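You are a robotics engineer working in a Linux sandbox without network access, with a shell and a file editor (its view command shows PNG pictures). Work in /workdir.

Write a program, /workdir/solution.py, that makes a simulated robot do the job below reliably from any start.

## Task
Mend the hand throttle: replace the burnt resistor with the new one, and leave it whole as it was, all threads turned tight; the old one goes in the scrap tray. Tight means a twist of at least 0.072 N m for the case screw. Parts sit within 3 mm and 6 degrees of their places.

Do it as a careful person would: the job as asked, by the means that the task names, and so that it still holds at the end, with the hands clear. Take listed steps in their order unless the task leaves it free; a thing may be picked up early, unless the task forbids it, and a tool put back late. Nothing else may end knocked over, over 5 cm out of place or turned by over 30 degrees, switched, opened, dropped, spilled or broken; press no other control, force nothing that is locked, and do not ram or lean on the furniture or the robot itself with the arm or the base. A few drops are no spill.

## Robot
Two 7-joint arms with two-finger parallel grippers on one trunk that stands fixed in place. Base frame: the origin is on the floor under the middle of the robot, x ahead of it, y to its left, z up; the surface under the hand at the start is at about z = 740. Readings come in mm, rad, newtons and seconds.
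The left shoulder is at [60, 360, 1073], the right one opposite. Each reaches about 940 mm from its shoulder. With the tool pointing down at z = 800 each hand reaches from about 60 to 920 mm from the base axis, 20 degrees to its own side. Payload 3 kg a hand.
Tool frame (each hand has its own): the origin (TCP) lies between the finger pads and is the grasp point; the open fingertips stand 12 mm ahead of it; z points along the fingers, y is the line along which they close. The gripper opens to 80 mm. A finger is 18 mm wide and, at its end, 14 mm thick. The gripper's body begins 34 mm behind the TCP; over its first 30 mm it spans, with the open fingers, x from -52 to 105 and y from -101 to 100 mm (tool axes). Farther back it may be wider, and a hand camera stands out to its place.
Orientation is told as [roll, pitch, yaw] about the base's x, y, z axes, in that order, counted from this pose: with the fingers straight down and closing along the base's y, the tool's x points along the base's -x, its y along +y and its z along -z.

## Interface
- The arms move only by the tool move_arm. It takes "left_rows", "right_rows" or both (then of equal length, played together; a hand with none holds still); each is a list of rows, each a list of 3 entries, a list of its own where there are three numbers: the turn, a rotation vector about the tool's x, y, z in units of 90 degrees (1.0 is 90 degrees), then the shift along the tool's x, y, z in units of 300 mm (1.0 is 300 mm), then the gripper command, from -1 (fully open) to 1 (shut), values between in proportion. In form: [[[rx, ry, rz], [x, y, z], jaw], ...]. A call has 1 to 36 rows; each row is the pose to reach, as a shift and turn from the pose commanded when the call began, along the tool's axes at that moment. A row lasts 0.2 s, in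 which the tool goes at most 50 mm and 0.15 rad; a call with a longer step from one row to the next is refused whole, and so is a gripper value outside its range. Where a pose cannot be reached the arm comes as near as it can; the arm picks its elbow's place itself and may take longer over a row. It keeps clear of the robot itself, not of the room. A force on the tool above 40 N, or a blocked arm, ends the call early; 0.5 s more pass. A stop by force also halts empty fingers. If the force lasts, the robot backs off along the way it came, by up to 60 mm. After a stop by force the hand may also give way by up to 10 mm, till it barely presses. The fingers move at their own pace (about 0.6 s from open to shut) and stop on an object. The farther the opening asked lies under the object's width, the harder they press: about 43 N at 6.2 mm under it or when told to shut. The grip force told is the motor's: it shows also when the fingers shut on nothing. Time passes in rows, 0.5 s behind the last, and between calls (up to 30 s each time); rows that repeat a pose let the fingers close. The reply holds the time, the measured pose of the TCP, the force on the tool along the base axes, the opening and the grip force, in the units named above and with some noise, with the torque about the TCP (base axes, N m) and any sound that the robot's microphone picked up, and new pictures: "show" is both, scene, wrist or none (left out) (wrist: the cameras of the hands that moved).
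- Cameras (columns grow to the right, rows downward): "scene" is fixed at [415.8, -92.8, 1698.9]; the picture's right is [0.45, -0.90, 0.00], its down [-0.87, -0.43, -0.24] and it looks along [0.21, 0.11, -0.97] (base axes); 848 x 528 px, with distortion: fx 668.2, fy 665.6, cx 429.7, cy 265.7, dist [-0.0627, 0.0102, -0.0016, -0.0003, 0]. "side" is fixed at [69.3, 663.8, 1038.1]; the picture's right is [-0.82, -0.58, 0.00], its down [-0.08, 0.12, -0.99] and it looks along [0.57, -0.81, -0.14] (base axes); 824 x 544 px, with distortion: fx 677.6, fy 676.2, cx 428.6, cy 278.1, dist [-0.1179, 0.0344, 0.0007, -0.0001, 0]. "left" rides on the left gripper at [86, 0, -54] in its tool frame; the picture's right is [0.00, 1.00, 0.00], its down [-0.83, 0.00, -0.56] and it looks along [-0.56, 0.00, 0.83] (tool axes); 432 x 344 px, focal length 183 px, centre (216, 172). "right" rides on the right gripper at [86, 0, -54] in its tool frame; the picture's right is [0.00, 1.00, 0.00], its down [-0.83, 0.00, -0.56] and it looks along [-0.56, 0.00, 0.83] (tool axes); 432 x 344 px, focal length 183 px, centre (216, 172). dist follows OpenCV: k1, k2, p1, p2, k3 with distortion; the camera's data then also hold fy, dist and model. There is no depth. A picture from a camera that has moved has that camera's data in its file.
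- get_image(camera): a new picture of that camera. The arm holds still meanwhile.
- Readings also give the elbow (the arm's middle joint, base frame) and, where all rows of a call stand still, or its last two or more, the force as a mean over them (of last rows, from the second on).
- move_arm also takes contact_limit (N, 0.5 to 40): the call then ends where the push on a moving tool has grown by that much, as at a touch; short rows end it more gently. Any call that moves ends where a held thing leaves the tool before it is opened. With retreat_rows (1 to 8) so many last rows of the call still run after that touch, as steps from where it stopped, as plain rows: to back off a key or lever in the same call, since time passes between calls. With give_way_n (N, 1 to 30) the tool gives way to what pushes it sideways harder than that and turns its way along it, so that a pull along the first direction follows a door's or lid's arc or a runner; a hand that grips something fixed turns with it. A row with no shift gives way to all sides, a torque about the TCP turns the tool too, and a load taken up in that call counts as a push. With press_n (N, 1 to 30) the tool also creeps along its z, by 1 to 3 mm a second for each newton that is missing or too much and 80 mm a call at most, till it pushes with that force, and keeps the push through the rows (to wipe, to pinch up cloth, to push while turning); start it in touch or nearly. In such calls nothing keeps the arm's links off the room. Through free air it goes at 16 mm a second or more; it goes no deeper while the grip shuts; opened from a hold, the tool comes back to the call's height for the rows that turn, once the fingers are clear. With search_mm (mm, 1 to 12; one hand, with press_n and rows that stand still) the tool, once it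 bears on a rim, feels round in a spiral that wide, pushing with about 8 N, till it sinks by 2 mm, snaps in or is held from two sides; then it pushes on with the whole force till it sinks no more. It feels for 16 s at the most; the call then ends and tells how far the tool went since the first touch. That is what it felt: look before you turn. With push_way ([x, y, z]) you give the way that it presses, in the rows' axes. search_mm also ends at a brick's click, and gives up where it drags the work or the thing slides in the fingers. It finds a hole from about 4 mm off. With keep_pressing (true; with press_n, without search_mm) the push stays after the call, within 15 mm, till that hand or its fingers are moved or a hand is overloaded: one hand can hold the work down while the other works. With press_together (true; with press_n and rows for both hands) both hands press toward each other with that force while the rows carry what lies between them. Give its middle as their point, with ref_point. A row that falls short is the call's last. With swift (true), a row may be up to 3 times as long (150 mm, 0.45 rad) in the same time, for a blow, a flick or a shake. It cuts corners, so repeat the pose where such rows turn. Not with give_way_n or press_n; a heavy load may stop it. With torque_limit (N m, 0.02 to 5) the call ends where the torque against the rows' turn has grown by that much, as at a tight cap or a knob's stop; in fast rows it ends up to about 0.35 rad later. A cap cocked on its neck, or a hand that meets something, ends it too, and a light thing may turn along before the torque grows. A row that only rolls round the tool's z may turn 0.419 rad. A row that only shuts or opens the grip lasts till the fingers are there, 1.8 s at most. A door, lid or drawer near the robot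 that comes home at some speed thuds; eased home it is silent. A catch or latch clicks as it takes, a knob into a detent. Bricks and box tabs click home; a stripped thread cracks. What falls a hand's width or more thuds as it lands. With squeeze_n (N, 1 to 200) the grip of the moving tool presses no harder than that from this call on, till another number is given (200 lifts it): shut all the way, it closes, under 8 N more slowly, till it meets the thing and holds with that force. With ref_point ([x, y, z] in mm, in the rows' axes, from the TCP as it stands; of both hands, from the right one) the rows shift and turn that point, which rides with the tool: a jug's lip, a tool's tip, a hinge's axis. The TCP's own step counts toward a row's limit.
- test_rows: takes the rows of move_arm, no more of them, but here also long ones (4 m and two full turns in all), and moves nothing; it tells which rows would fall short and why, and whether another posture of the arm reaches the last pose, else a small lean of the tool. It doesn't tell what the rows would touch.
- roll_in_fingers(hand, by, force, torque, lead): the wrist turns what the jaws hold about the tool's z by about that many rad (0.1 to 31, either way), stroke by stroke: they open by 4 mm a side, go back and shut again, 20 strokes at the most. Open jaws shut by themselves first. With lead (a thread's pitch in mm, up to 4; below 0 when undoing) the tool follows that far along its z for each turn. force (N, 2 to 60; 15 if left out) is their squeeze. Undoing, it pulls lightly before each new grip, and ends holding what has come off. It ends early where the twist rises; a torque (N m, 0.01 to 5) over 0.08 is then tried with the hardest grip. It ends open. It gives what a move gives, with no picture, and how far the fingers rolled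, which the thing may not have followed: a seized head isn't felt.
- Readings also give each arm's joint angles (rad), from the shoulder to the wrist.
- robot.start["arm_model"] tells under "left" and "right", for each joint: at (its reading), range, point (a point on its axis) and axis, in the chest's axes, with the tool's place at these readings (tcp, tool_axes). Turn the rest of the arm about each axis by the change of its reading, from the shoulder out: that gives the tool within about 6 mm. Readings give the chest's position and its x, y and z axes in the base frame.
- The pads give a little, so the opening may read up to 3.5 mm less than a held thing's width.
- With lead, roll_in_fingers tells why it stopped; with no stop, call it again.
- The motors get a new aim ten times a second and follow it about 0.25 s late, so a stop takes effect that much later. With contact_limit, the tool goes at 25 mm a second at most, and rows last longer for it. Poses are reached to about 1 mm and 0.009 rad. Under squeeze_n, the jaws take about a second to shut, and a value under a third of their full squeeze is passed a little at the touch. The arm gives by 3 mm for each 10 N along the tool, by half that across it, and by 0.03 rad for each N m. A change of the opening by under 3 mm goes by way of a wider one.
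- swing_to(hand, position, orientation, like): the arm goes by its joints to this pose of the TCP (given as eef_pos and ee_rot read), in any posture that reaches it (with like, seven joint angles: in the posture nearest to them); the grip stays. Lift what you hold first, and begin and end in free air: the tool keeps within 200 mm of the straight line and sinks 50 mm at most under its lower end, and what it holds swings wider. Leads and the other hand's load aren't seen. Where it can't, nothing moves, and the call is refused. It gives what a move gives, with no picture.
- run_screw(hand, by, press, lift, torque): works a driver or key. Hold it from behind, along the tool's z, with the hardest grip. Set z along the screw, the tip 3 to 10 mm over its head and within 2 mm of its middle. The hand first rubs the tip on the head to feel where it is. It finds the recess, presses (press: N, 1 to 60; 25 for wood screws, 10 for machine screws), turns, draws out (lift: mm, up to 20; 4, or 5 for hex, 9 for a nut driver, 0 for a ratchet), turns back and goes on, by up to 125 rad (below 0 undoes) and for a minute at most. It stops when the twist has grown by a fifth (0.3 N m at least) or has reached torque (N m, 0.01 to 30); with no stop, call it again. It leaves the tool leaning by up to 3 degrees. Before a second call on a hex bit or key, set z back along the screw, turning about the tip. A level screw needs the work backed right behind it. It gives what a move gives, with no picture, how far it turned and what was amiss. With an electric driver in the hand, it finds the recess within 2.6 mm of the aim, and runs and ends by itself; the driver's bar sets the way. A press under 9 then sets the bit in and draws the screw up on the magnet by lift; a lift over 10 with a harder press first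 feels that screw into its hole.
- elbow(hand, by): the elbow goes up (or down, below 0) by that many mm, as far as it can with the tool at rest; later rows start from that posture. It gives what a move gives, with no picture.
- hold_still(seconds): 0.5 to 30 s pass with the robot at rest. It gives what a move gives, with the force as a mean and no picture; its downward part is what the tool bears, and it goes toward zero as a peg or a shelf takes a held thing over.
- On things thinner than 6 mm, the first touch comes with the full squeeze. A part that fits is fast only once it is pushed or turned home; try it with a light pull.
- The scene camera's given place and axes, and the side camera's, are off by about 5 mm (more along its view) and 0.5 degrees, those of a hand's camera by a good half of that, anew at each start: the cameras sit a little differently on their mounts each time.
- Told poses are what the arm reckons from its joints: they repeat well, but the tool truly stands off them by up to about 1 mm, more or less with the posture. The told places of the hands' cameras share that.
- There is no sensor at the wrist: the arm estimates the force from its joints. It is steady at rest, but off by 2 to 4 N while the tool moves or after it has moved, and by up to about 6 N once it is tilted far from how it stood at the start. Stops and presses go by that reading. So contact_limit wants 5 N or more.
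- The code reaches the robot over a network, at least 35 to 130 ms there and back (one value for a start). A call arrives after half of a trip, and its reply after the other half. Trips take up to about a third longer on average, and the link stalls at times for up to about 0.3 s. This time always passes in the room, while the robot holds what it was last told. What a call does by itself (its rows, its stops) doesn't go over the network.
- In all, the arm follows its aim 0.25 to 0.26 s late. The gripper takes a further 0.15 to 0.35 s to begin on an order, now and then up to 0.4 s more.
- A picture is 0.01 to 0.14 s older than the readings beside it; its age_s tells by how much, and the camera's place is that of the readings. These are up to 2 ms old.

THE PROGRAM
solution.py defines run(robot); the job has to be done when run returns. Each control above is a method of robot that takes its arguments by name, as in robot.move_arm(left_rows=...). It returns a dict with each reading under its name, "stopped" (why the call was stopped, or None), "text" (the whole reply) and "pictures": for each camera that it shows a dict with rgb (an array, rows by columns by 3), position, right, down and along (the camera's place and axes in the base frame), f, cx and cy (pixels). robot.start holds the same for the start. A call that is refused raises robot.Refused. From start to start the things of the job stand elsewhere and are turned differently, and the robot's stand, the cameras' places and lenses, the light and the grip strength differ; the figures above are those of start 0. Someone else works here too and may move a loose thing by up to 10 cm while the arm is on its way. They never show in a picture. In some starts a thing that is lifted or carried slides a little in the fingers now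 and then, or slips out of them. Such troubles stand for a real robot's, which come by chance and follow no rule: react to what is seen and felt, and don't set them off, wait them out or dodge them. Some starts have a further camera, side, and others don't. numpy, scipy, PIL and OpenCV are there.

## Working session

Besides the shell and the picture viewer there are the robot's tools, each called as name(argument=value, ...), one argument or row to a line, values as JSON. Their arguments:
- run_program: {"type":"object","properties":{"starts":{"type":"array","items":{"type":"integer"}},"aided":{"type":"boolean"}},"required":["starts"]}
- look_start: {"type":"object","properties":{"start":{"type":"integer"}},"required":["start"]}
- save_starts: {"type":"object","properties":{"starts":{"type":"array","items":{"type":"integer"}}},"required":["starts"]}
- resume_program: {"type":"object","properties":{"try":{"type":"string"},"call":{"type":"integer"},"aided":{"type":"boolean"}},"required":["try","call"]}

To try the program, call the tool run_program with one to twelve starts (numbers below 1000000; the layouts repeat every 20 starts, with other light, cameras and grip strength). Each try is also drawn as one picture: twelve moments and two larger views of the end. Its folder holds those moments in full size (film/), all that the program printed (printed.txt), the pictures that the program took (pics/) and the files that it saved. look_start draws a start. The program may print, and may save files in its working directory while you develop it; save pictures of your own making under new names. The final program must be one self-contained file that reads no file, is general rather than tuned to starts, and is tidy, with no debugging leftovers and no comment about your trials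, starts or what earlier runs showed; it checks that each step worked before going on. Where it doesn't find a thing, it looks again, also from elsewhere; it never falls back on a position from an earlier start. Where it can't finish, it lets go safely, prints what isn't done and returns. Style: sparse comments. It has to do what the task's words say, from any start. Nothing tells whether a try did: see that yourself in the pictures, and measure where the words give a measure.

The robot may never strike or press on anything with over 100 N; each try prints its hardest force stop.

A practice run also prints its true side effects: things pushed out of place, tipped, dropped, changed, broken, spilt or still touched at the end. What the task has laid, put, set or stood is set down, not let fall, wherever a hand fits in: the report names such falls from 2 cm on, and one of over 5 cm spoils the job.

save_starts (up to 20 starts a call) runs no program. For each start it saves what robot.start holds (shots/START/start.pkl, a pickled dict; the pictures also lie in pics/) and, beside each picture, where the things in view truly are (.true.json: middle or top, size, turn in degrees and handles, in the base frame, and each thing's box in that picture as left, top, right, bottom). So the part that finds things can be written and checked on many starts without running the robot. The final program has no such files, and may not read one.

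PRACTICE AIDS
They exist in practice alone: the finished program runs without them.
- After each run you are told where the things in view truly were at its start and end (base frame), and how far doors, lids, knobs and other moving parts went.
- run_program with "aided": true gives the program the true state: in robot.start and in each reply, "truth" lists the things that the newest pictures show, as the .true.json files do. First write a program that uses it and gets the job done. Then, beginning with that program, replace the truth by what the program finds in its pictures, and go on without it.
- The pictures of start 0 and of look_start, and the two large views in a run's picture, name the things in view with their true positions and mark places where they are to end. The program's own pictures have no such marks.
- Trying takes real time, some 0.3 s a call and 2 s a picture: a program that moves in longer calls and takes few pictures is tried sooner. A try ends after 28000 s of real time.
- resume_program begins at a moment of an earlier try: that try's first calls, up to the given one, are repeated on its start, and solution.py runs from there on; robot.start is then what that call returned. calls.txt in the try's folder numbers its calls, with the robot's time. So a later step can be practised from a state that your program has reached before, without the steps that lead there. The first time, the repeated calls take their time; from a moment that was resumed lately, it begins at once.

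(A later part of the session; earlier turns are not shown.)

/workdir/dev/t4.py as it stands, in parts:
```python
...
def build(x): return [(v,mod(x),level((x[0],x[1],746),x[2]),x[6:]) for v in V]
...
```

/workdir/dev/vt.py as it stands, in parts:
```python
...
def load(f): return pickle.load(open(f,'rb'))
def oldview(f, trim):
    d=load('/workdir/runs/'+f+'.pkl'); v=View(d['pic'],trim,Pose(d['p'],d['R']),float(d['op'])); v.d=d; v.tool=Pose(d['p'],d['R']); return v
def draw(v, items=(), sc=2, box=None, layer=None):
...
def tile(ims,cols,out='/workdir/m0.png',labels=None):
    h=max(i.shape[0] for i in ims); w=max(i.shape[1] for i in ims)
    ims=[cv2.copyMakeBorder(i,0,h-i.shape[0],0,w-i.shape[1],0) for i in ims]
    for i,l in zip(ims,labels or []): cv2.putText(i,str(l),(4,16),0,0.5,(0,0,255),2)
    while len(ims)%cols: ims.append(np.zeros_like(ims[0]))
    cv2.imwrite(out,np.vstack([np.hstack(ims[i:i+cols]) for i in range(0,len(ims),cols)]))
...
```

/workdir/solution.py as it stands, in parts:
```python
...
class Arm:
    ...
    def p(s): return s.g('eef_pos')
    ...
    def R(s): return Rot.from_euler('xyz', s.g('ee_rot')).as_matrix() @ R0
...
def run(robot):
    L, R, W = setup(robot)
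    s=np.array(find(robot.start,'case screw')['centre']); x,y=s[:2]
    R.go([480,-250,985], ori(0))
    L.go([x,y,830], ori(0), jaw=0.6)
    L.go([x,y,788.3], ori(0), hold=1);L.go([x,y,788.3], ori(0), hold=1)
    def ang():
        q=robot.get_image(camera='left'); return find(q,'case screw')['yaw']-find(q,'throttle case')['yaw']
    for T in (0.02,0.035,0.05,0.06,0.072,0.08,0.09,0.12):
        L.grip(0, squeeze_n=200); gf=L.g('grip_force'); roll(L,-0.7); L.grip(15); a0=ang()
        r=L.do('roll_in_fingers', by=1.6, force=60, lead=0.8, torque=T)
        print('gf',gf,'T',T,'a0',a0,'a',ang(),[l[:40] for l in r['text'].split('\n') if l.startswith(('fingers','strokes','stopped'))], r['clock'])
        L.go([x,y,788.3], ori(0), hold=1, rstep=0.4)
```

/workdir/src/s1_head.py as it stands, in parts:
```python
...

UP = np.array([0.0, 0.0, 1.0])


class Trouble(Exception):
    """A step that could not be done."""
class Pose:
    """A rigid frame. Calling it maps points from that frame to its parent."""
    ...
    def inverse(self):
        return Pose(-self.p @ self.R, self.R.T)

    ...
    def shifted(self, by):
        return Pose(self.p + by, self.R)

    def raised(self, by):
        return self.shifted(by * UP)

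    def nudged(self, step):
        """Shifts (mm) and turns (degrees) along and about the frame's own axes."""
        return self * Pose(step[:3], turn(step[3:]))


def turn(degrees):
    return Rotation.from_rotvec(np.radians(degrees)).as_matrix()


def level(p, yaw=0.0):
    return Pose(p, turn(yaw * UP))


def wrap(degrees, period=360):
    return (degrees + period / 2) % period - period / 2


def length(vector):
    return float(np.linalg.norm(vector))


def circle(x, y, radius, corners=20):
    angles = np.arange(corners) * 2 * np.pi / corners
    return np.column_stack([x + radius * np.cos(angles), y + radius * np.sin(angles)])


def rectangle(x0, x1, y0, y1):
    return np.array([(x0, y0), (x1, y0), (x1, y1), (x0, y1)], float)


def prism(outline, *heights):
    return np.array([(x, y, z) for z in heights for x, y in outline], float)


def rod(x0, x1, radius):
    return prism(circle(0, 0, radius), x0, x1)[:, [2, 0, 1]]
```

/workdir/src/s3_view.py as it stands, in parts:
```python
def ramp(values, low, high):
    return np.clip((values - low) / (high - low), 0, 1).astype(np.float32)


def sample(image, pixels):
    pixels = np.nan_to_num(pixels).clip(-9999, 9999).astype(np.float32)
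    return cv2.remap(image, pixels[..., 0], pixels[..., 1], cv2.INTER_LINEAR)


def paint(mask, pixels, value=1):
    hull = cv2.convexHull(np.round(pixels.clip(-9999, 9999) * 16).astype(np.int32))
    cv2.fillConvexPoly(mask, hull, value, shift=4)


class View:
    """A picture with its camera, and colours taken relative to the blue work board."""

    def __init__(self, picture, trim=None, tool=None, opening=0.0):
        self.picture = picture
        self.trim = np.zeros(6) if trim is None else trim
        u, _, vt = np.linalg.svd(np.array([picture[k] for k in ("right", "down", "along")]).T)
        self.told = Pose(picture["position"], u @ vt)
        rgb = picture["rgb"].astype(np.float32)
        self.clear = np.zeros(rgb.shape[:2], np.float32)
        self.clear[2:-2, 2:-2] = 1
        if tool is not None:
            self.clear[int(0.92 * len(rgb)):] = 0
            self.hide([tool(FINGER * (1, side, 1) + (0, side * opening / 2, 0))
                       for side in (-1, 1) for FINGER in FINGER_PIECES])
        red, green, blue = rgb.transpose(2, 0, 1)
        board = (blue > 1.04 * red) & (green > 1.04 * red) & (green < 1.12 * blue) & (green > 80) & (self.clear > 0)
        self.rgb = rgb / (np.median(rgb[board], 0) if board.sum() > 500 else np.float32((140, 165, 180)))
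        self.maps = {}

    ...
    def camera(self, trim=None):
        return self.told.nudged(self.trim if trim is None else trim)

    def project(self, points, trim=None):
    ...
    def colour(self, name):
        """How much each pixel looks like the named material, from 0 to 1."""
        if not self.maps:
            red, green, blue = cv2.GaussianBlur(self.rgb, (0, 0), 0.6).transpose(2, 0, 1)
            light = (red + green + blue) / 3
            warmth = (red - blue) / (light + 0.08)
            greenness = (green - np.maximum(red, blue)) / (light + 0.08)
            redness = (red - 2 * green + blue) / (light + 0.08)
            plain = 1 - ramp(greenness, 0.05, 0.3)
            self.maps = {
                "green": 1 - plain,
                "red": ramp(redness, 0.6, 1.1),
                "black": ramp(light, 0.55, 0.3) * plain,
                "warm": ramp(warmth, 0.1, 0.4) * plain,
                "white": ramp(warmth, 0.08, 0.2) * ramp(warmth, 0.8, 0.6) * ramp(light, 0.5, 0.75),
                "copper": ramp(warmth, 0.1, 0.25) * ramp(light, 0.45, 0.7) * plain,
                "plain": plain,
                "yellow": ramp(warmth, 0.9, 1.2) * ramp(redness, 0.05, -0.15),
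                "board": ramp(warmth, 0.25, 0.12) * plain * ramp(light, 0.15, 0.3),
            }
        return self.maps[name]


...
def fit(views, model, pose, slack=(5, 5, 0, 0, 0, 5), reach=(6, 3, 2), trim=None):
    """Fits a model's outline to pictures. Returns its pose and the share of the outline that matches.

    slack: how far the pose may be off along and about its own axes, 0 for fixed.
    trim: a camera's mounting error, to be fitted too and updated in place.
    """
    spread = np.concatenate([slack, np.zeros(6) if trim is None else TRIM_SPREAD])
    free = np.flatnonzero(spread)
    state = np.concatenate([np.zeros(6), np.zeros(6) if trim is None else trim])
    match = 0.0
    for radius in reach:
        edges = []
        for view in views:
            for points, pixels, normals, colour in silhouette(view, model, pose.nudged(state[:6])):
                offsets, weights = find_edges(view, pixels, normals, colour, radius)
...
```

View /workdir/m0.png

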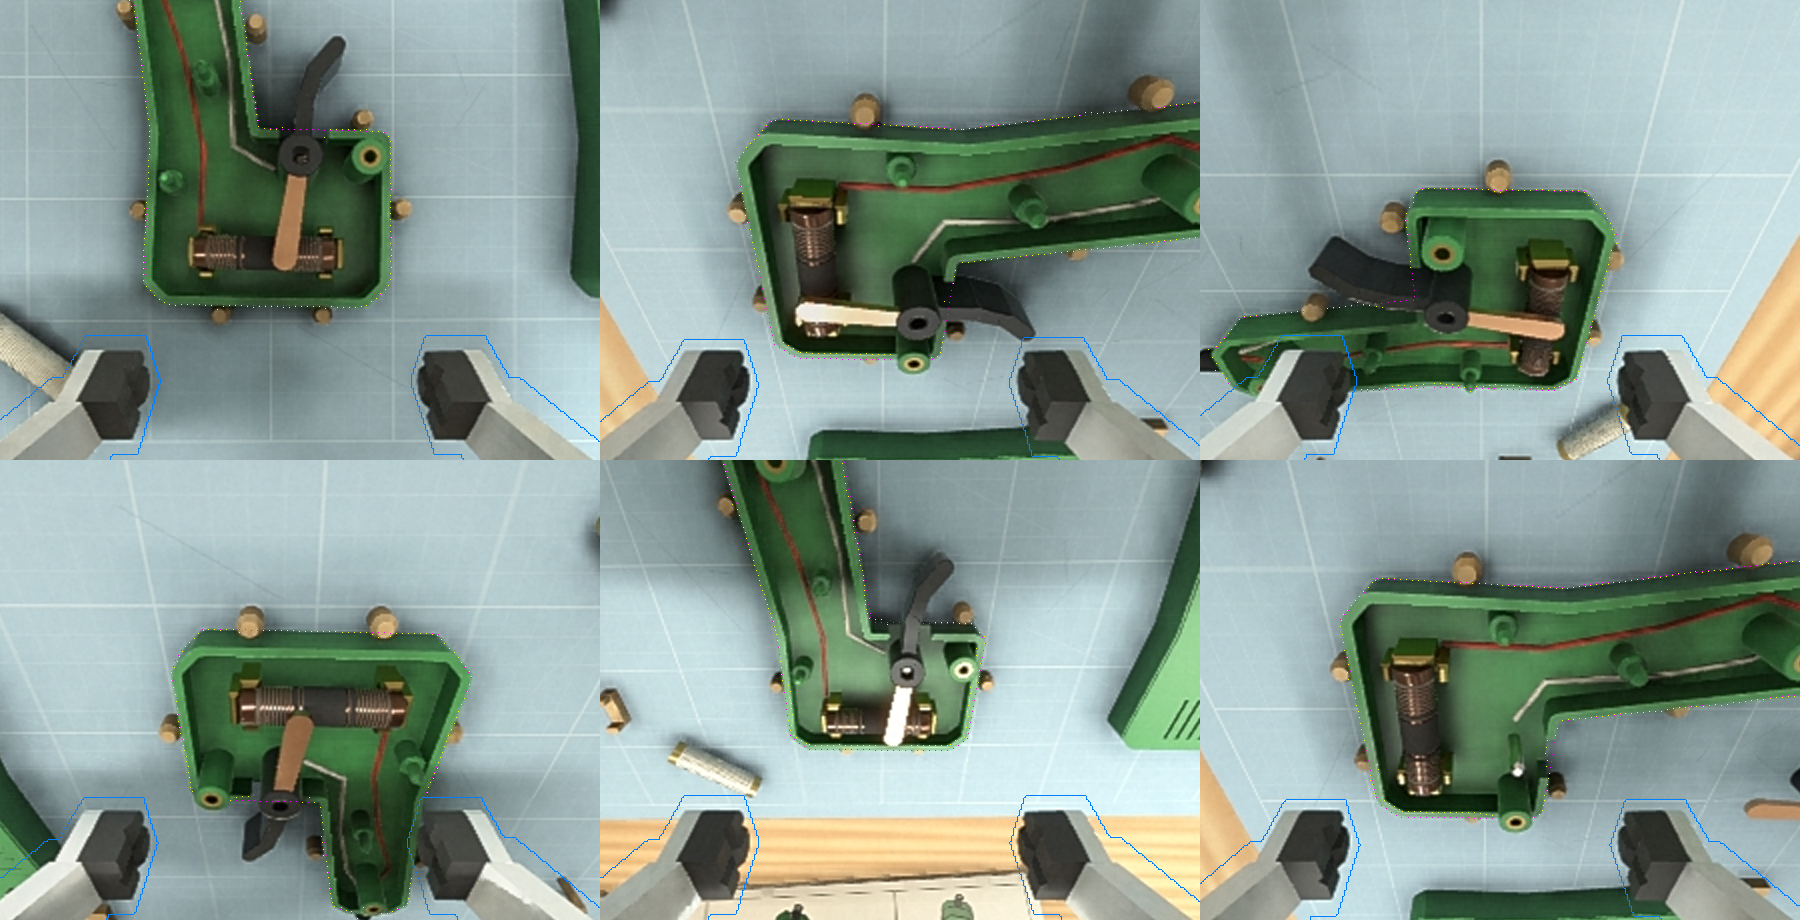

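```bash
cd /workdir/dev; cat >> vt.py <<'E'
def rectv(v,P,x0,x1,y0,y1,z,s=10,grid=5):
    X,Y=np.meshgrid(np.arange(x0,x1,1/s),np.arange(y0,y1,1/s),indexing='ij')
    uv=v.project(P(np.stack([X,Y,np.full_like(X,z)],-1))).astype(np.float32)
    im=cv2.remap(np.ascontiguousarray(v.picture['rgb'][:,:,::-1]),uv[...,0],uv[...,1],cv2.INTER_CUBIC)
    if grid:
        for x in range(int(np.ceil(x0/grid))*grid,int(x1),grid):
            cv2.putText(im,str(x),(0,int((x-x0)*s)+4),0,0.35,(0,255,255),1)
            for y in range(int(np.ceil(y0/grid))*grid,int(y1),grid): cv2.circle(im,(int(round((y-y0)*s)),int(round((x-x0)*s))),1,(255,0,255),-1)
        for y in range(int(np.ceil(y0/grid))*grid,int(y1),grid): cv2.putText(im,str(y),(int((y-y0)*s)-8,10),0,0.35,(0,255,255),1)
    return im
E
cat > t5.py <<'E'
from vt import *
trim=np.array([-0.17,-0.79,-2.68,-0.29,0,-0.02])
L=[oldview('009_start0/l%d'%i,trim) for i in range(5)]
C=level((540.54,74.8,746.7),-1.2)
ims=[rectv(v,C,26,50,0,24,21,12) for v in L]
print([t for t in oldview('008_start0/j0',trim).d['truth'] if 'trig' in t['name'] or 'case'==t['name'][-4:]])
b=[oldview('003_start0/b%d'%i,trim) for i in (0,2,6)]+[oldview('004_start0/c1',np.zeros(6))]
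for v in b: print(v.tool.p, v.camera().p, [t for t in v.d['truth'] if 'driver' in t['name']])
# side view of the driver: plane y=43
S=Pose((503,43,860),[[0,1,0],[0,0,-1],[-1,0,0]])
b[3].picture['rgb']=b[3].picture['rgb']
ims.append(rectv(b[3],S,20,90,-25,25,0,5,10))
ims+= [cv2.resize(np.ascontiguousarray(v.picture['rgb'][140:315,156:276,::-1]),None,fx=2.4,fy=2.4,interpolation=2) for v in b[:2]]
tile(ims,5)
E
python3 t5.py; ls ../runs/016_start0/pics | head -8; cat ../runs/016_start0/pics/$(ls ../runs/016_start0/pics | grep json | sed -n 6p) | head -c 600
```

```text
[{'name': 'wiper trigger', 'centre': [576.0, 89.0, 760.0], 'size': [27.0, 83.0, 22.0], 'yaw': -89.0, 'tilt': 2, 'foot_top_z': [748.0, 773.0]}, {'name': 'throttle case', 'centre': [549.0, 70.0, 757.0], 'size': [101.0, 164.0, 23.0], 'yaw': -91.0, 'tilt': 0, 'foot_top_z': [746.0, 769.0]}]
[557.4 369.7 820.2] [469.74 369.13 876.67] [{'name': 'stubby screwdriver', 'centre': [559.0, 371.0, 794.0], 'size': [95.0, 36.0, 33.0], 'yaw': 76.0, 'tilt': 87, 'foot_top_z': [745.0, 843.0], 'handles': [[558.0, 369.0, 820.0]]}]
[557.9 369.8 880.6] [470.04 369.53 937.17] [{'name': 'stubby screwdriver', 'centre': [559.0, 371.0, 854.0], 'size': [95.0, 36.0, 33.0], 'yaw': 73.0, 'tilt': 87, 'foot_top_z': [806.0, 903.0], 'handles': [[559.0, 370.0, 880.0]]}]
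[502.3 -59.4 789.2] [ 502.57 -164.39  784.71] [{'name': 'stubby screwdriver', 'centre': [504.0, 44.0, 834.0], 'size': [95.0, 36.0, 33.0], 'yaw': 75.0, 'tilt': 87, 'foot_top_z': [785.0, 882.0], 'handles': [[503.0, 42.0, 860.0]]}]
[502.4 -59.6 789.3] [ 502.5 -161.5  784.5] [{'name': 'stubby screwdriver', 'centre': [503.0, 48.0, 833.0], 'size': [95.0, 36.0, 33.0], 'yaw': 75.0, 'tilt': 87, 'foot_top_z': [785.0, 882.0], 'handles': [[503.0, 46.0, 859.0]]}]
000_left.json
000_left.png
000_right.json
000_right.png
000_scene.json
000_scene.png
000_side.json
000_side.png
{"position": [497.5, 78.8, 842.8], "right": [-0.3759, 0.9266, -0.001], "down": [0.7644, 0.3108, 0.5649], "along": [0.5238, 0.2115, -0.8252], "f": 183.0, "cx": 216.0, "cy": 172.0, "age_s": 0.014}
```

View /workdir/m0.png

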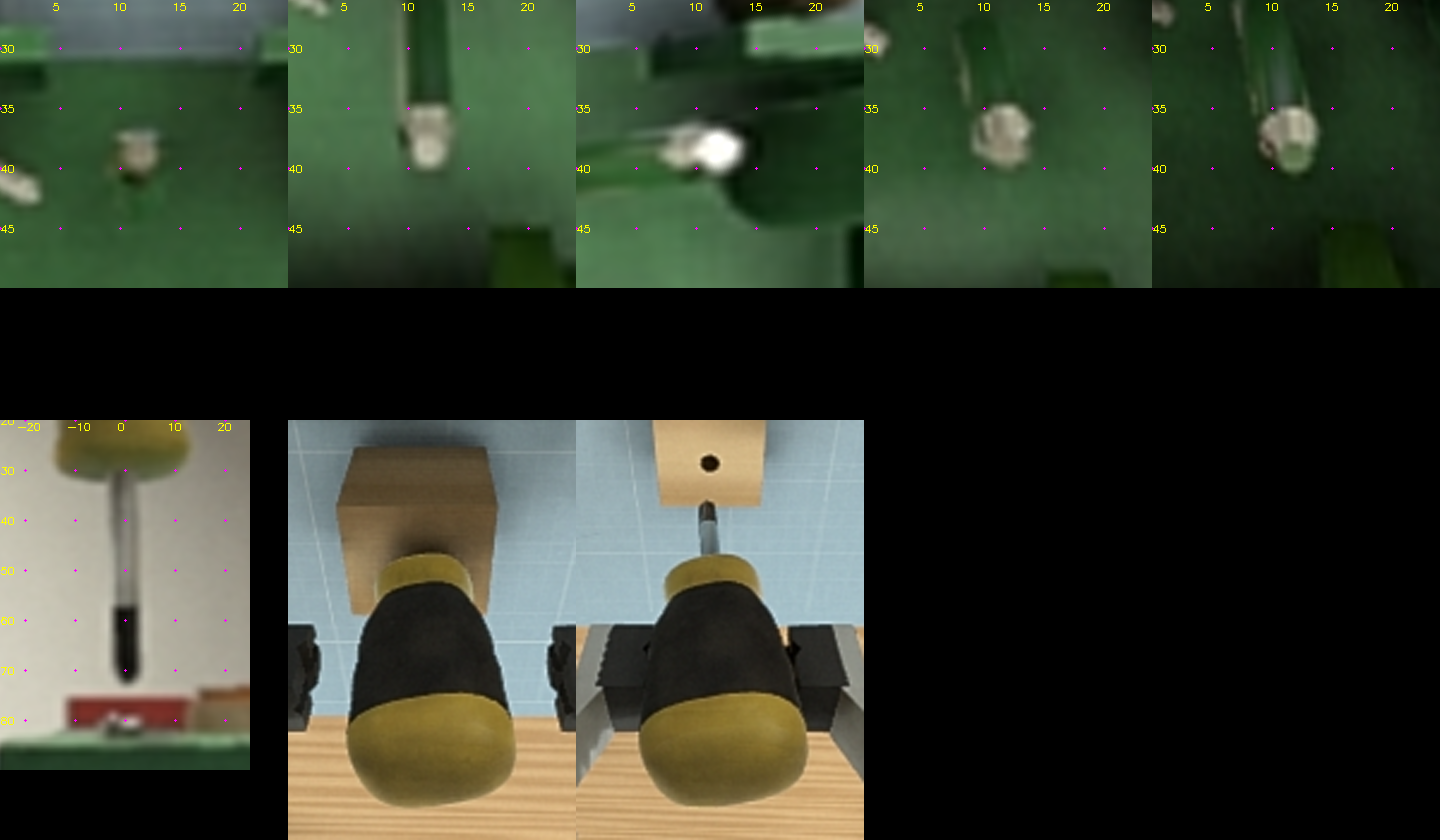

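```bash
cd /workdir/src; python3 - <<'E'
s=open('s1_head.py').read()
s=s.replace('''UP = np.array([0.0, 0.0, 1.0])
''','''UP = np.array([0.0, 0.0, 1.0])
FINGERS_DOWN = np.diag([-1.0, 1.0, -1.0])
''')
s=s.replace('''def wrap(''','''def downward(p, yaw=0.0, tilt=(0.0, 0.0)):
    """A tool pose with the fingers down, turned by yaw and then tilted about x and y."""
    return Pose(p, turn((*tilt, 0.0)) @ turn(yaw * UP) @ FINGERS_DOWN)


def attitude(tool):
    """The two tilt angles and the yaw from which downward builds this tool pose."""
    axis = np.cross(-UP, tool.R[:, 2])
    tilt = axis * tool.lean / max(length(axis), 1e-9)
    return np.array([tilt[0], tilt[1], Pose(R=turn(tilt).T @ tool.R @ FINGERS_DOWN).yaw])


def wrap(''')
s=s.replace('''def rectangle(''','''def slot(start, end, radius):
    return np.vstack([circle(*start, radius, 12), circle(*end, radius, 12)])


def rectangle(''')
open('s1_head.py','w').write(s)
E
cat > s2_models.py <<'E'
class Part:
    """A thing's shape as convex pieces with their colours, and the height of its frame when it lies."""

    def __init__(self, name, pieces, rest=0.0, period=360, width=0.0):
        self.name, self.pieces, self.rest, self.period, self.width = name, pieces, rest, period, width
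        self.corners = np.vstack([corners for corners, _ in pieces])


# Lengths are in mm and heights count from the top of the work board.
BOARD_TOP = 746.0
TIP = 12.0
FINGER = (prism(rectangle(-10, 10, -1, 15), -9, TIP),
          np.vstack([prism(rectangle(-11, 11, 5, 17), -2), prism(rectangle(-14, 14, 12, 32), -36)]))
MOUNT_SPREAD = (3, 3, 4, 0.4, 0.4, 0.4)

# The throttle's own frame: x from the handle to the head, y to the trigger's side.
OUTLINES = ([(27, -44.6), (83.1, -46.1), (91.3, -38), (91.3, 37.3), (83.3, 45.5), (29.2, 45.5), (25.8, 42.3), (25.4, -4.2)],
            [(27, -44.6), (25.4, -4.2), (-52.2, -16.5), (-60.3, -24.7), (-60.3, -48.2), (-50.8, -55.1)])
SEAM, COVER_TOP, HEAD_TOP = 13.0, 29.0, 33.0
SCREWS = ((37.5, 35.8), (-36.4, -33.2))
PITCH, THREAD = 0.8, 5.0
TWIST = 0.09
PIVOT = level((38.5, 11.5, 3.0), -2.0)
PIVOT_TOP = 22.0
SEAT = level((71.5, 0.0, 13.6), 90.0)
BLADE = ((-6, 0.5), (-20, 1.5), (-32.1, 5), (-41.3, 12.7))


def shell(bottom, top):
    return [(prism(outline, bottom, top), "green") for outline in OUTLINES]


THROTTLE = Part("throttle", shell(0, COVER_TOP - 0.6))
CASE = Part("case", shell(0, SEAM) + [(prism(circle(*place, 6.5), 3, 23), None) for place in SCREWS])
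COVER = Part("cover", shell(SEAM, COVER_TOP - 0.6), rest=-SEAM, width=38.6)
TRIGGER = Part("trigger", [(prism(circle(0, 0, 7.25), 0, 22.4), "black")]
               + [(prism(slot(start, end, 3.15), 0.5, 17.5), "black") for start, end in zip(BLADE, BLADE[1:])]
               + [(prism(np.vstack([circle(5, -0.7, 3), circle(34.9, -5, 4)]), 20.2, 21.7), "copper")], width=6.2)
NEW = Part("new resistor", [(rod(-21, 21, 6.5), "white"), (rod(-25, -21, 6.3), "warm"), (rod(21, 25, 6.3), "warm")],
           rest=6.5, period=180, width=11.8)
BURNT = Part("burnt resistor", [(rod(-25, 25, 6.5), "burnt")], rest=6.5, period=180, width=11.8)
TRAY = Part("scrap tray", [(np.vstack([prism(rectangle(-51, 51, -38, 38), 0), prism(rectangle(-55, 55, -42.5, 42.5), 22)]), "red")],
            period=180)
TRAY_FLOOR = 4.0
DRIVER = Part("screwdriver", [(prism(circle(0, 0, 15), 83, 93), "yellow")], period=10, width=31.0)

COVER_GRIP = downward((-3, -28.6, COVER_TOP + TIP - 7.5), 7.5)
TRIGGER_GRIP = downward((-18.5, 1.4, 17.5 + TIP - 6), -8)
BITE = 3.0


E
python3 - <<'E'
s=open('s3_view.py').read()
s=s.replace('''    def __init__(self, picture, trim=None, tool=None, opening=0.0):
        self.picture = picture
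''','''    def __init__(self, picture, floor, trim=None, tool=None, opening=0.0):
        self.picture, self.tool = picture, tool
''')
s=s.replace('Pose(picture["position"], u @ vt)','Pose(picture["position"], u @ vt).raised(-floor)')
s=s.replace('''tool(FINGER * (1, side, 1) + (0, side * opening / 2, 0))
                       for side in (-1, 1) for FINGER in FINGER_PIECES])''','''tool((piece + (0, opening / 2, 0)) * (1, side, 1)) for side in (-1, 1) for piece in FINGER])''')
s=s.replace('TRIM_SPREAD','MOUNT_SPREAD')
s=s.replace('''                "plain": plain,
''','''                "plain": plain,
                "burnt": np.maximum(ramp(light, 0.45, 0.3), ramp(warmth, 0.2, 0.4) * ramp(light, 0.9, 0.7)) * plain,
''')
s+='''def ground(centre, span, cell):
    """A square grid of points on the board."""
    steps = np.arange(-span, span + cell / 2, cell)
    x, y = np.meshgrid(centre[0] + steps, centre[1] + steps)
    return np.stack([x, y, np.zeros_like(x)], -1)


def from_above(views, points, colour, merge=np.minimum):
    """A colour's strength at the points in the views that show them; 0 where none does."""
    result = np.full(points.shape[:2], np.nan, np.float32)
    for view in views:
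        pixels = view.project(points)
        value = np.where(sample(view.clear, pixels) > 0.9, sample(view.colour(colour), pixels), np.nan)
        result = np.where(np.isnan(result), value, np.where(np.isnan(value), result, merge(result, value)))
    return np.nan_to_num(result)


def spot(views, part, centre, span, height=None, count=3):
    """Rough places of a part that lies level within span of the centre, the likeliest first."""
    height = part.rest if height is None else height
    radius = np.linalg.norm(part.corners[:, :2], axis=1).max()
    cell = float(np.clip(radius / 25, 1.5, 3))
    size = int((radius + 12) / cell)
    points = ground(centre, span, cell)
    shown = [(corners, colour) for corners, colour in part.pieces if colour]
    layers = [from_above(views, points + (height + corners[:, 2].mean()) * UP, colour, np.maximum)
              for corners, colour in shown]
    board = from_above(views, points, "board", np.maximum)
    best, best_yaw = np.full(points.shape[:2], -9.0), np.zeros(points.shape[:2])
    for yaw in np.arange(0, part.period, 7.5):
        masks = np.zeros((len(shown), 2 * size + 1, 2 * size + 1), np.float32)
        for mask, (corners, _) in zip(masks, shown):
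            paint(mask, level((0, 0, 0), yaw)(corners)[:, :2] / cell + size)
        distance = cv2.distanceTransform(np.uint8(masks.max(0) == 0), cv2.DIST_L2, 3) * cell
        ring = np.float32((distance > 4) & (distance < 11))
        score = cv2.filter2D(0.3 * board - layers[0], -1, ring / ring.sum(), borderType=cv2.BORDER_CONSTANT)
        for layer, mask in zip(layers, masks):
            score += cv2.filter2D(layer, -1, mask / masks.sum(), borderType=cv2.BORDER_CONSTANT)
        best_yaw[score > best] = yaw
        best = np.maximum(best, score)
    places = []
    while len(places) < count and best.max() > 0.45:
        at = np.unravel_index(best.argmax(), best.shape)
        places.append((level(points[at] + height * UP, best_yaw[at]), float(best[at])))
        best[np.linalg.norm(points - points[at], axis=-1) < 20] = -9
    return places


def clearance(views, centre, span, heights):
    """A function that tells how far points are from anything but bare board."""
    cell = 2.0
    points = ground(centre, span, cell)
    bare = np.max([np.min([from_above([view], points + z * UP, "board") for z in heights], 0) for view in views], 0)
    bare = cv2.copyMakeBorder(cv2.medianBlur(np.uint8(bare > 0.5), 3)[1:-1, 1:-1], 1, 1, 1, 1, cv2.BORDER_CONSTANT)
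    distance = cv2.distanceTransform(bare, cv2.DIST_L2, 5) * cell

    def at(places):
        index = np.round((places[..., :2] - points[0, 0, :2]) / cell).astype(int).clip(0, len(points) - 1)
        return distance[index[..., 1], index[..., 0]]

    return at


'''
open('s3_view.py','w').write(s)
E
cat > s4_arm.py <<'E'
class Arm:
    """One arm with its camera. Heights count from the board as this arm has felt it."""

    def __init__(self, robot, readings, side):
        self.robot, self.readings, self.side = robot, readings, side
        self.sign = 1 if side == "left" else -1
        self.model = robot.start["arm_model"][side]
        self.floor = BOARD_TOP
        self.trim = np.zeros(6)
        self.aim = self.pose
        self.jaw = 1 - min(self.opening, 80) / 40

    def read(self, name):
        return self.readings[f"{self.side}_{name}"]

    @property
    def opening(self):
        return self.read("opening")

    @property
    def pose(self):
        rotation = Rotation.from_euler("xyz", self.read("ee_rot")).as_matrix()
        return Pose(self.read("eef_pos"), rotation @ FINGERS_DOWN).raised(-self.floor)

    @property
    def shoulder(self):
        chest = Pose(self.readings["chest position"], np.transpose(self.readings["chest axes"]))
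        return chest(self.model["point"][0]) - self.floor * UP

    def bearing(self, tool):
        return np.degrees(np.arctan2(*(tool.p - self.shoulder)[1::-1]))

    def winding(self, tool):
        """How far a tool pose turns the last joint from the middle of its range, in degrees."""
        return wrap(attitude(tool)[2] - self.bearing(tool) + self.sign * 52)

    def spare(self, tool):
        """By how many mm a tool pose is within reach."""
        axis = tool.R[:, 2]
        to_flange = tool.p - 207 * axis - self.shoulder
        along = to_flange @ axis
        return 719 - np.hypot(along, length(to_flange - along * axis) - 88)

    def reaches(self, tool):
        return self.spare(tool) > 8 and abs(self.winding(tool)) < 140

    def within_reach(self, tool):
        """The pose drawn toward the shoulder as far as needed."""
        inward = (self.shoulder - tool.p) * (1, 1, 0)
        return tool.shifted(inward / length(inward) * 1.1 * max(0.0, 20 - self.spare(tool)))

    def roll_room(self):
        """How far the tool can still roll backward (below 0) and forward, in rad."""
        low, high = self.model["range"][6]
        angle = self.read("joint angles")[6]
        return sorted((self.sign * (angle - high + 0.15), self.sign * (angle - low - 0.15)))

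    def call(self, name, **arguments):
        reply = getattr(self.robot, name)(**arguments)
        self.readings.update(reply)
        return reply["stopped"]

    def tool(self, name, **arguments):
        """Runs one of the robot's own routines with this hand."""
        stopped = self.call(name, hand=self.side, **arguments)
        self.aim = self.pose
        return stopped

    def play(self, rows, **options):
        """Plays rows of (turn in rad, shift in mm, jaw) and keeps track of the commanded pose."""
        scaled = [[(np.array(spin) * 2 / np.pi).tolist(), (np.array(shift) / 300).tolist(), float(jaw)]
                  for spin, shift, jaw in rows]
        stopped = self.call("move_arm", **{f"{self.side}_rows": scaled}, **options)
        spin, shift, self.jaw = rows[-1]
        end = self.aim * Pose(shift, turn(np.degrees(spin)))
        if not stopped:
            self.aim = end
        elif "row's line" in stopped:
            way = (end.p - self.aim.p) / max(length(shift), 1e-6)
            self.aim = self.aim.shifted(way * ((self.pose.p - self.aim.p) @ way))
        else:
            self.aim = self.pose
        return stopped

    def move(self, *poses, pace=45, **options):
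        """Goes through the poses in straight lines. Returns why it was stopped, if it was."""
        here = np.concatenate([self.aim.p, attitude(self.aim)])
        wound = self.bearing(self.aim) + self.sign * np.degrees(self.read("joint angles")[6])
        here[5] = wound + wrap(here[5] - wound)
        path = [here]
        for pose in poses:
            there = np.concatenate([pose.p, attitude(pose)])
            if abs(wrap(there[5] - path[-1][5])) < 20:
                there[5] = path[-1][5] + wrap(there[5] - path[-1][5])
            else:
                there[5] = self.bearing(pose) - self.sign * 52 + self.winding(pose)
            change = there - path[-1]
            steps = int(max(length(change[:3]) / pace, length(change[3:]) / 8)) + 1
            path += list(path[-1] + np.outer(np.arange(1, steps + 1) / steps, change))
        while len(path) > 1:
            count = sum(np.cumprod([abs(state[5] - path[0][5]) < 165 for state in path[1:37]]))
            steps = [self.aim.inverse * downward(state[:3], state[5], state[3:5]) for state in path[1:count + 1]]
            stopped = self.play([(Rotation.from_matrix(step.R).as_rotvec(), step.p, self.jaw) for step in steps], **options)
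            if stopped:
                return stopped
            path = path[count:]
        return None

    def go(self, *poses, pace=45):
        """A move through free air, which has to arrive."""
        stopped = self.move(*poses, pace=pace)
        miss = self.aim.inverse * self.pose
        share = 1.0 if length(miss.p) > 3 else 0.15
        self.aim = self.aim.nudged(share * np.concatenate([miss.p, Rotation.from_matrix(miss.R).as_rotvec(degrees=True)]))
        if stopped:
            raise Trouble(f"the {self.side} arm was stopped: {stopped}")

    def travel(self, target, height=60, pace=45):
        """Up, across at no less than the height, and down."""
        start = self.aim
        if length((target.p - start.p)[:2]) > 260:
            height = max(height, 130)
        height = max(height, min(start.p[2], target.p[2]))
        corners = [pose.raised(height - pose.p[2]) for pose in (start, target) if pose.p[2] < height - 1]
        self.go(*corners, target, pace=pace)

    def park(self):
        place = downward(self.shoulder * (1, 1, 0) + (360, self.sign * 40, 250))
        if length(place.p - self.aim.p) > 20:
            self.travel(place, 150)

    def feel(self, target, expected=0.0):
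        """Goes slowly to the target or a touch. Returns how far short of the target the tool is.

        A stop earlier than expected counts only if it comes twice at the same place.
        """
        way = (target.p - self.aim.p) / max(length(target.p - self.aim.p), 1e-6)
        short = np.inf
        for _ in range(5):
            before = short
            stopped = self.move(target, pace=3, contact_limit=6)
            short = (target.p - self.pose.p) @ way
            if not stopped or short < expected or before - short < 0.6:
                break
        return short

    def steer(self, target):
        """The target, set off against the sideways error that the arm shows at present."""
        return target.shifted(((self.aim.p - self.pose.p) * (1, 1, 0)).clip(-1, 1))

    def touch(self, target, doubt=3.0):
        """The height by which the fingertips meet something above (+) or below (-) the target."""
        self.go(target.raised(doubt + 2))
        short = self.feel(target.raised(-doubt - 3), expected=doubt + 4)
        return short - doubt - 3

    def grip(self, opening, **options):
        self.play([((0, 0, 0), (0, 0, 0), 1 - opening / 40)], **options)

    def open_on_the_way(self, opening):
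        self.jaw = 1 - opening / 40

    def roll(self, angle):
        steps = int(abs(angle) / 0.41) + 1
        return self.play([((0, 0, angle * k / steps), (0, 0, 0), self.jaw) for k in range(1, steps + 1)])

    def stroke(self, angle, sink, squeeze, back=True):
        """Shuts on a screw head, rolls and sinks with it, lets go and rolls back."""
        steps, loose = int(abs(angle) / 0.415) + 1, self.jaw
        rows = [((0, 0, angle * k / steps), (0, 0, sink * k / steps), 1) for k in (*range(steps + 1), steps)]
        rows += [((0, 0, angle * k / steps), (0, 0, sink), loose) for k in range(steps, -1 if back else steps - 1, -1)]
        return self.play(rows, squeeze_n=squeeze)

    def look(self):
        picture = self.robot.get_image(camera=self.side)["pictures"][self.side]
        return View(picture, self.floor, self.trim, self.pose, self.opening)

    def look_at(self, point, yaw=0.0, height=70, ahead=25):
        """Takes a picture of a point from above, with the fingers out of its way."""
        tool = downward((point[0], point[1], height), yaw)
        self.open_on_the_way(80)
        self.travel(self.within_reach(tool.shifted(-ahead * tool.R[:, 0])), min(height, 60))
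        return self.look()


E
cat > s5_job.py <<'E'
class Job:
    def __init__(self, robot):
        self.robot = robot
        readings = dict(robot.start)
        self.left, self.right = Arm(robot, readings, "left"), Arm(robot, readings, "right")
        self.case = None
        self.seen = {}
        self.cover_heights = {}

    def other(self, arm):
        return self.right if arm is self.left else self.left

    def use(self, arm):
        self.other(arm).park()
        return arm

    # Finding things

    def find_throttle(self):
        arm = self.use(self.left)
        pictures = self.robot.start["pictures"]
        views = [View(pictures[name], BOARD_TOP) for name in ("left", "right", "scene") if name in pictures]
        for lookout in (None, (560, 150), (700, 0), (420, 0), (560, -150)):
            if lookout:
                views = [arm.look_at(lookout, height=300, ahead=0)]
            places = [place for view in views for place in spot([view], THROTTLE, (600, 0), 450, count=1)]
            for pose, _ in sorted(places, key=lambda place: -place[1]):
                view = arm.look_at(pose((15, -5, 0)), height=150)
                for pose, _ in spot([view], THROTTLE, pose.p, 150, count=1):
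                    pose, match = fit([view], THROTTLE.pieces, pose, (10, 10, 10, 0, 0, 10), (10, 6, 3, 2))
                    if match > 0.6:
                        self.case = pose
                        return
        raise Trouble("the throttle was not found")

    def calibrate(self, arm):
        """Feels the height of the cover, then works out the camera's mounting from views all round."""
        self.use(arm)
        arm.open_on_the_way(0)
        target = self.case * downward((-12, -30, COVER_TOP + TIP))
        arm.travel(target.raised(20))
        rise = arm.touch(target, doubt=8)
        if abs(rise) > 9:
            raise Trouble("the throttle was not felt where it was seen")
        rise += self.case.p[2]
        arm.floor += rise
        arm.aim = arm.aim.raised(-rise)
        self.case = self.case.raised(-self.case.p[2])
        arm.go(arm.aim.raised(20))
        views = [arm.look_at(self.case((15, -5, 0)), self.case.yaw + arm.sign * yaw, height)
                 for yaw, height in ((-170, 85), (-90, 70), (50, 110), (0, 85))]
        pose, match = fit(views, THROTTLE.pieces, self.case, reach=(10, 6, 3, 2, 2), trim=arm.trim)
        if match < 0.6:
            raise Trouble(f"the {arm.side} camera could not be set up")
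        self.case = pose

    def find_case(self, arm, part, yaw=0.0):
        """Measures where the open or closed case lies now, and returns the view."""
        for height, extra in ((85, 0), (130, -40 * arm.sign), (200, 0)):
            view = arm.look_at(self.case((15, -5, 0)), self.case.yaw + yaw + extra, height)
            pose, match = fit([view], part.pieces, self.case, reach=(8, 4, 2))
            if match < 0.5:
                for pose, _ in spot([view], part, self.case.p, 200, count=1):
                    pose, match = fit([view], part.pieces, pose, reach=(8, 4, 2))
            if match >= 0.5:
                self.case = pose
                return view
        raise Trouble(f"the {part.name} was not found")

    def overview(self, arm, side=0):
        return arm.look_at(self.case((10, side, 0)), self.case.yaw, 200, ahead=30)

    def search(self, part):
        """Rough places of a part on the board, from one lookout after another."""
        if part in self.seen:
            yield self.seen[part]
        for arm, side in ((self.right, -150), (self.left, 130), (self.right, -300), (self.left, 300), (self.left, 0)):
            view = self.overview(self.use(arm), side)
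            for pose, _ in spot([view], part, self.case((0, side, 0)), 330):
                yield pose

    def nearer(self, tool, arms=None):
        return max(arms or (self.left, self.right), key=lambda arm: arm.spare(tool))

    def measure(self, arm, part, guess, yaw):
        """The pose of a part that lies near the guess, from close by, with the view; or None."""
        for height in (70, 150):
            view = arm.look_at(guess(part.corners.mean(0)), yaw, height, ahead=35)
            for pose, _ in spot([view], part, guess.p, 2 * height, count=2):
                pose, match = fit([view], part.pieces, pose, reach=(5, 3, 2))
                if match > 0.55:
                    if height > 70 or length((pose.p - guess.p)[:2]) > 30:
                        return self.measure(arm, part, pose, yaw)
                    self.seen[part] = pose
                    return pose, view
        return None

    def locate(self, part, arm=None):
        for guess in self.search(part):
            hand = self.use(arm or self.nearer(downward(guess.p + 60 * UP)))
            found = self.measure(hand, part, guess, self.case.yaw)
            if found:
                return found[0]
        raise Trouble(f"the {part.name} was not found")

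    def free_place(self, part, pose, grip, arms, views):
        """The nearest place with room for the part and the fingers, which the arms all reach."""
        room = clearance(views, self.case.p, 400, (1, 20))
        shape = np.vstack([part.corners, *[grip(rectangle3) for rectangle3 in
                                           [prism(rectangle(-9, 9, -1, 1) * (1, part.width / 2 + 20), 0)]]])[:, :2]
        hull = cv2.convexHull(shape.astype(np.float32))
        inner = [(x, y, 0) for x in np.arange(-100, 100, 8.0) for y in np.arange(-100, 100, 8.0)
                 if cv2.pointPolygonTest(hull, (x, y), False) >= 0]
        shape = np.vstack([inner, prism(hull[:, 0], 0)])
        places = ground(self.case.p, 320, 10).reshape(-1, 3) + part.rest * UP
        options = []
        for extra in (0, -30, 30, -60, 60):
            turned = level((0, 0, 0), pose.yaw + extra)
            gap = room(places[:, None] + turned(shape)).min(1)
            cost = np.linalg.norm(places - pose.p, axis=1) + abs(extra) + 8 * np.maximum(0, 25 - gap)
            options += [(cost[k], turned.shifted(places[k])) for k in np.flatnonzero(gap > 6)]
        for _, place in sorted(options, key=lambda option: option[0]):
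            tool = place * grip
            tall = DRIVER in self.seen and length((tool.p - self.seen[DRIVER].p)[:2]) < 165
            if not tall and self.case.inverse(tool.p)[0] < 60 and all(arm.spare(tool) > 30 for arm in arms):
                return place
        raise Trouble(f"there is no room to lay the {part.name} down")

    # Screws

    def over_screw(self, place, rise=0.0):
        """The left tool's pose with the fingertips on the cover on either side of a screw."""
        return downward(self.case((*place, COVER_TOP + TIP + rise)), attitude(self.left.aim)[2])

    def head_rise(self, place):
        """How far a screw's head stands above its seated height, by touch."""
        arm = self.left
        arm.go(self.over_screw(place, 14))
        arm.grip(0)
        rise = arm.touch(self.over_screw(place, HEAD_TOP - COVER_TOP + 2.5), doubt=4) + 2.5
        arm.go(self.over_screw(place, 14))
        return rise - self.cover_heights[place]

    def straddle(self, place, rise):
        arm = self.left
        arm.grip(15)
        target = self.over_screw(place, self.cover_heights[place] + 1.3 + rise)
        arm.go(target.raised(6))
        arm.go(arm.steer(target), pace=4)

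    def spin(self, place, rise, goal):
        """Turns a screw with the fingers from one height of its head to another."""
        arm, way = self.left, np.sign(rise - goal)
        arm.roll(arm.roll_room()[int(way < 0)])
        self.straddle(place, rise)
        left_over = abs(rise - goal) / PITCH * 2 * np.pi
        while left_over > 0.3:
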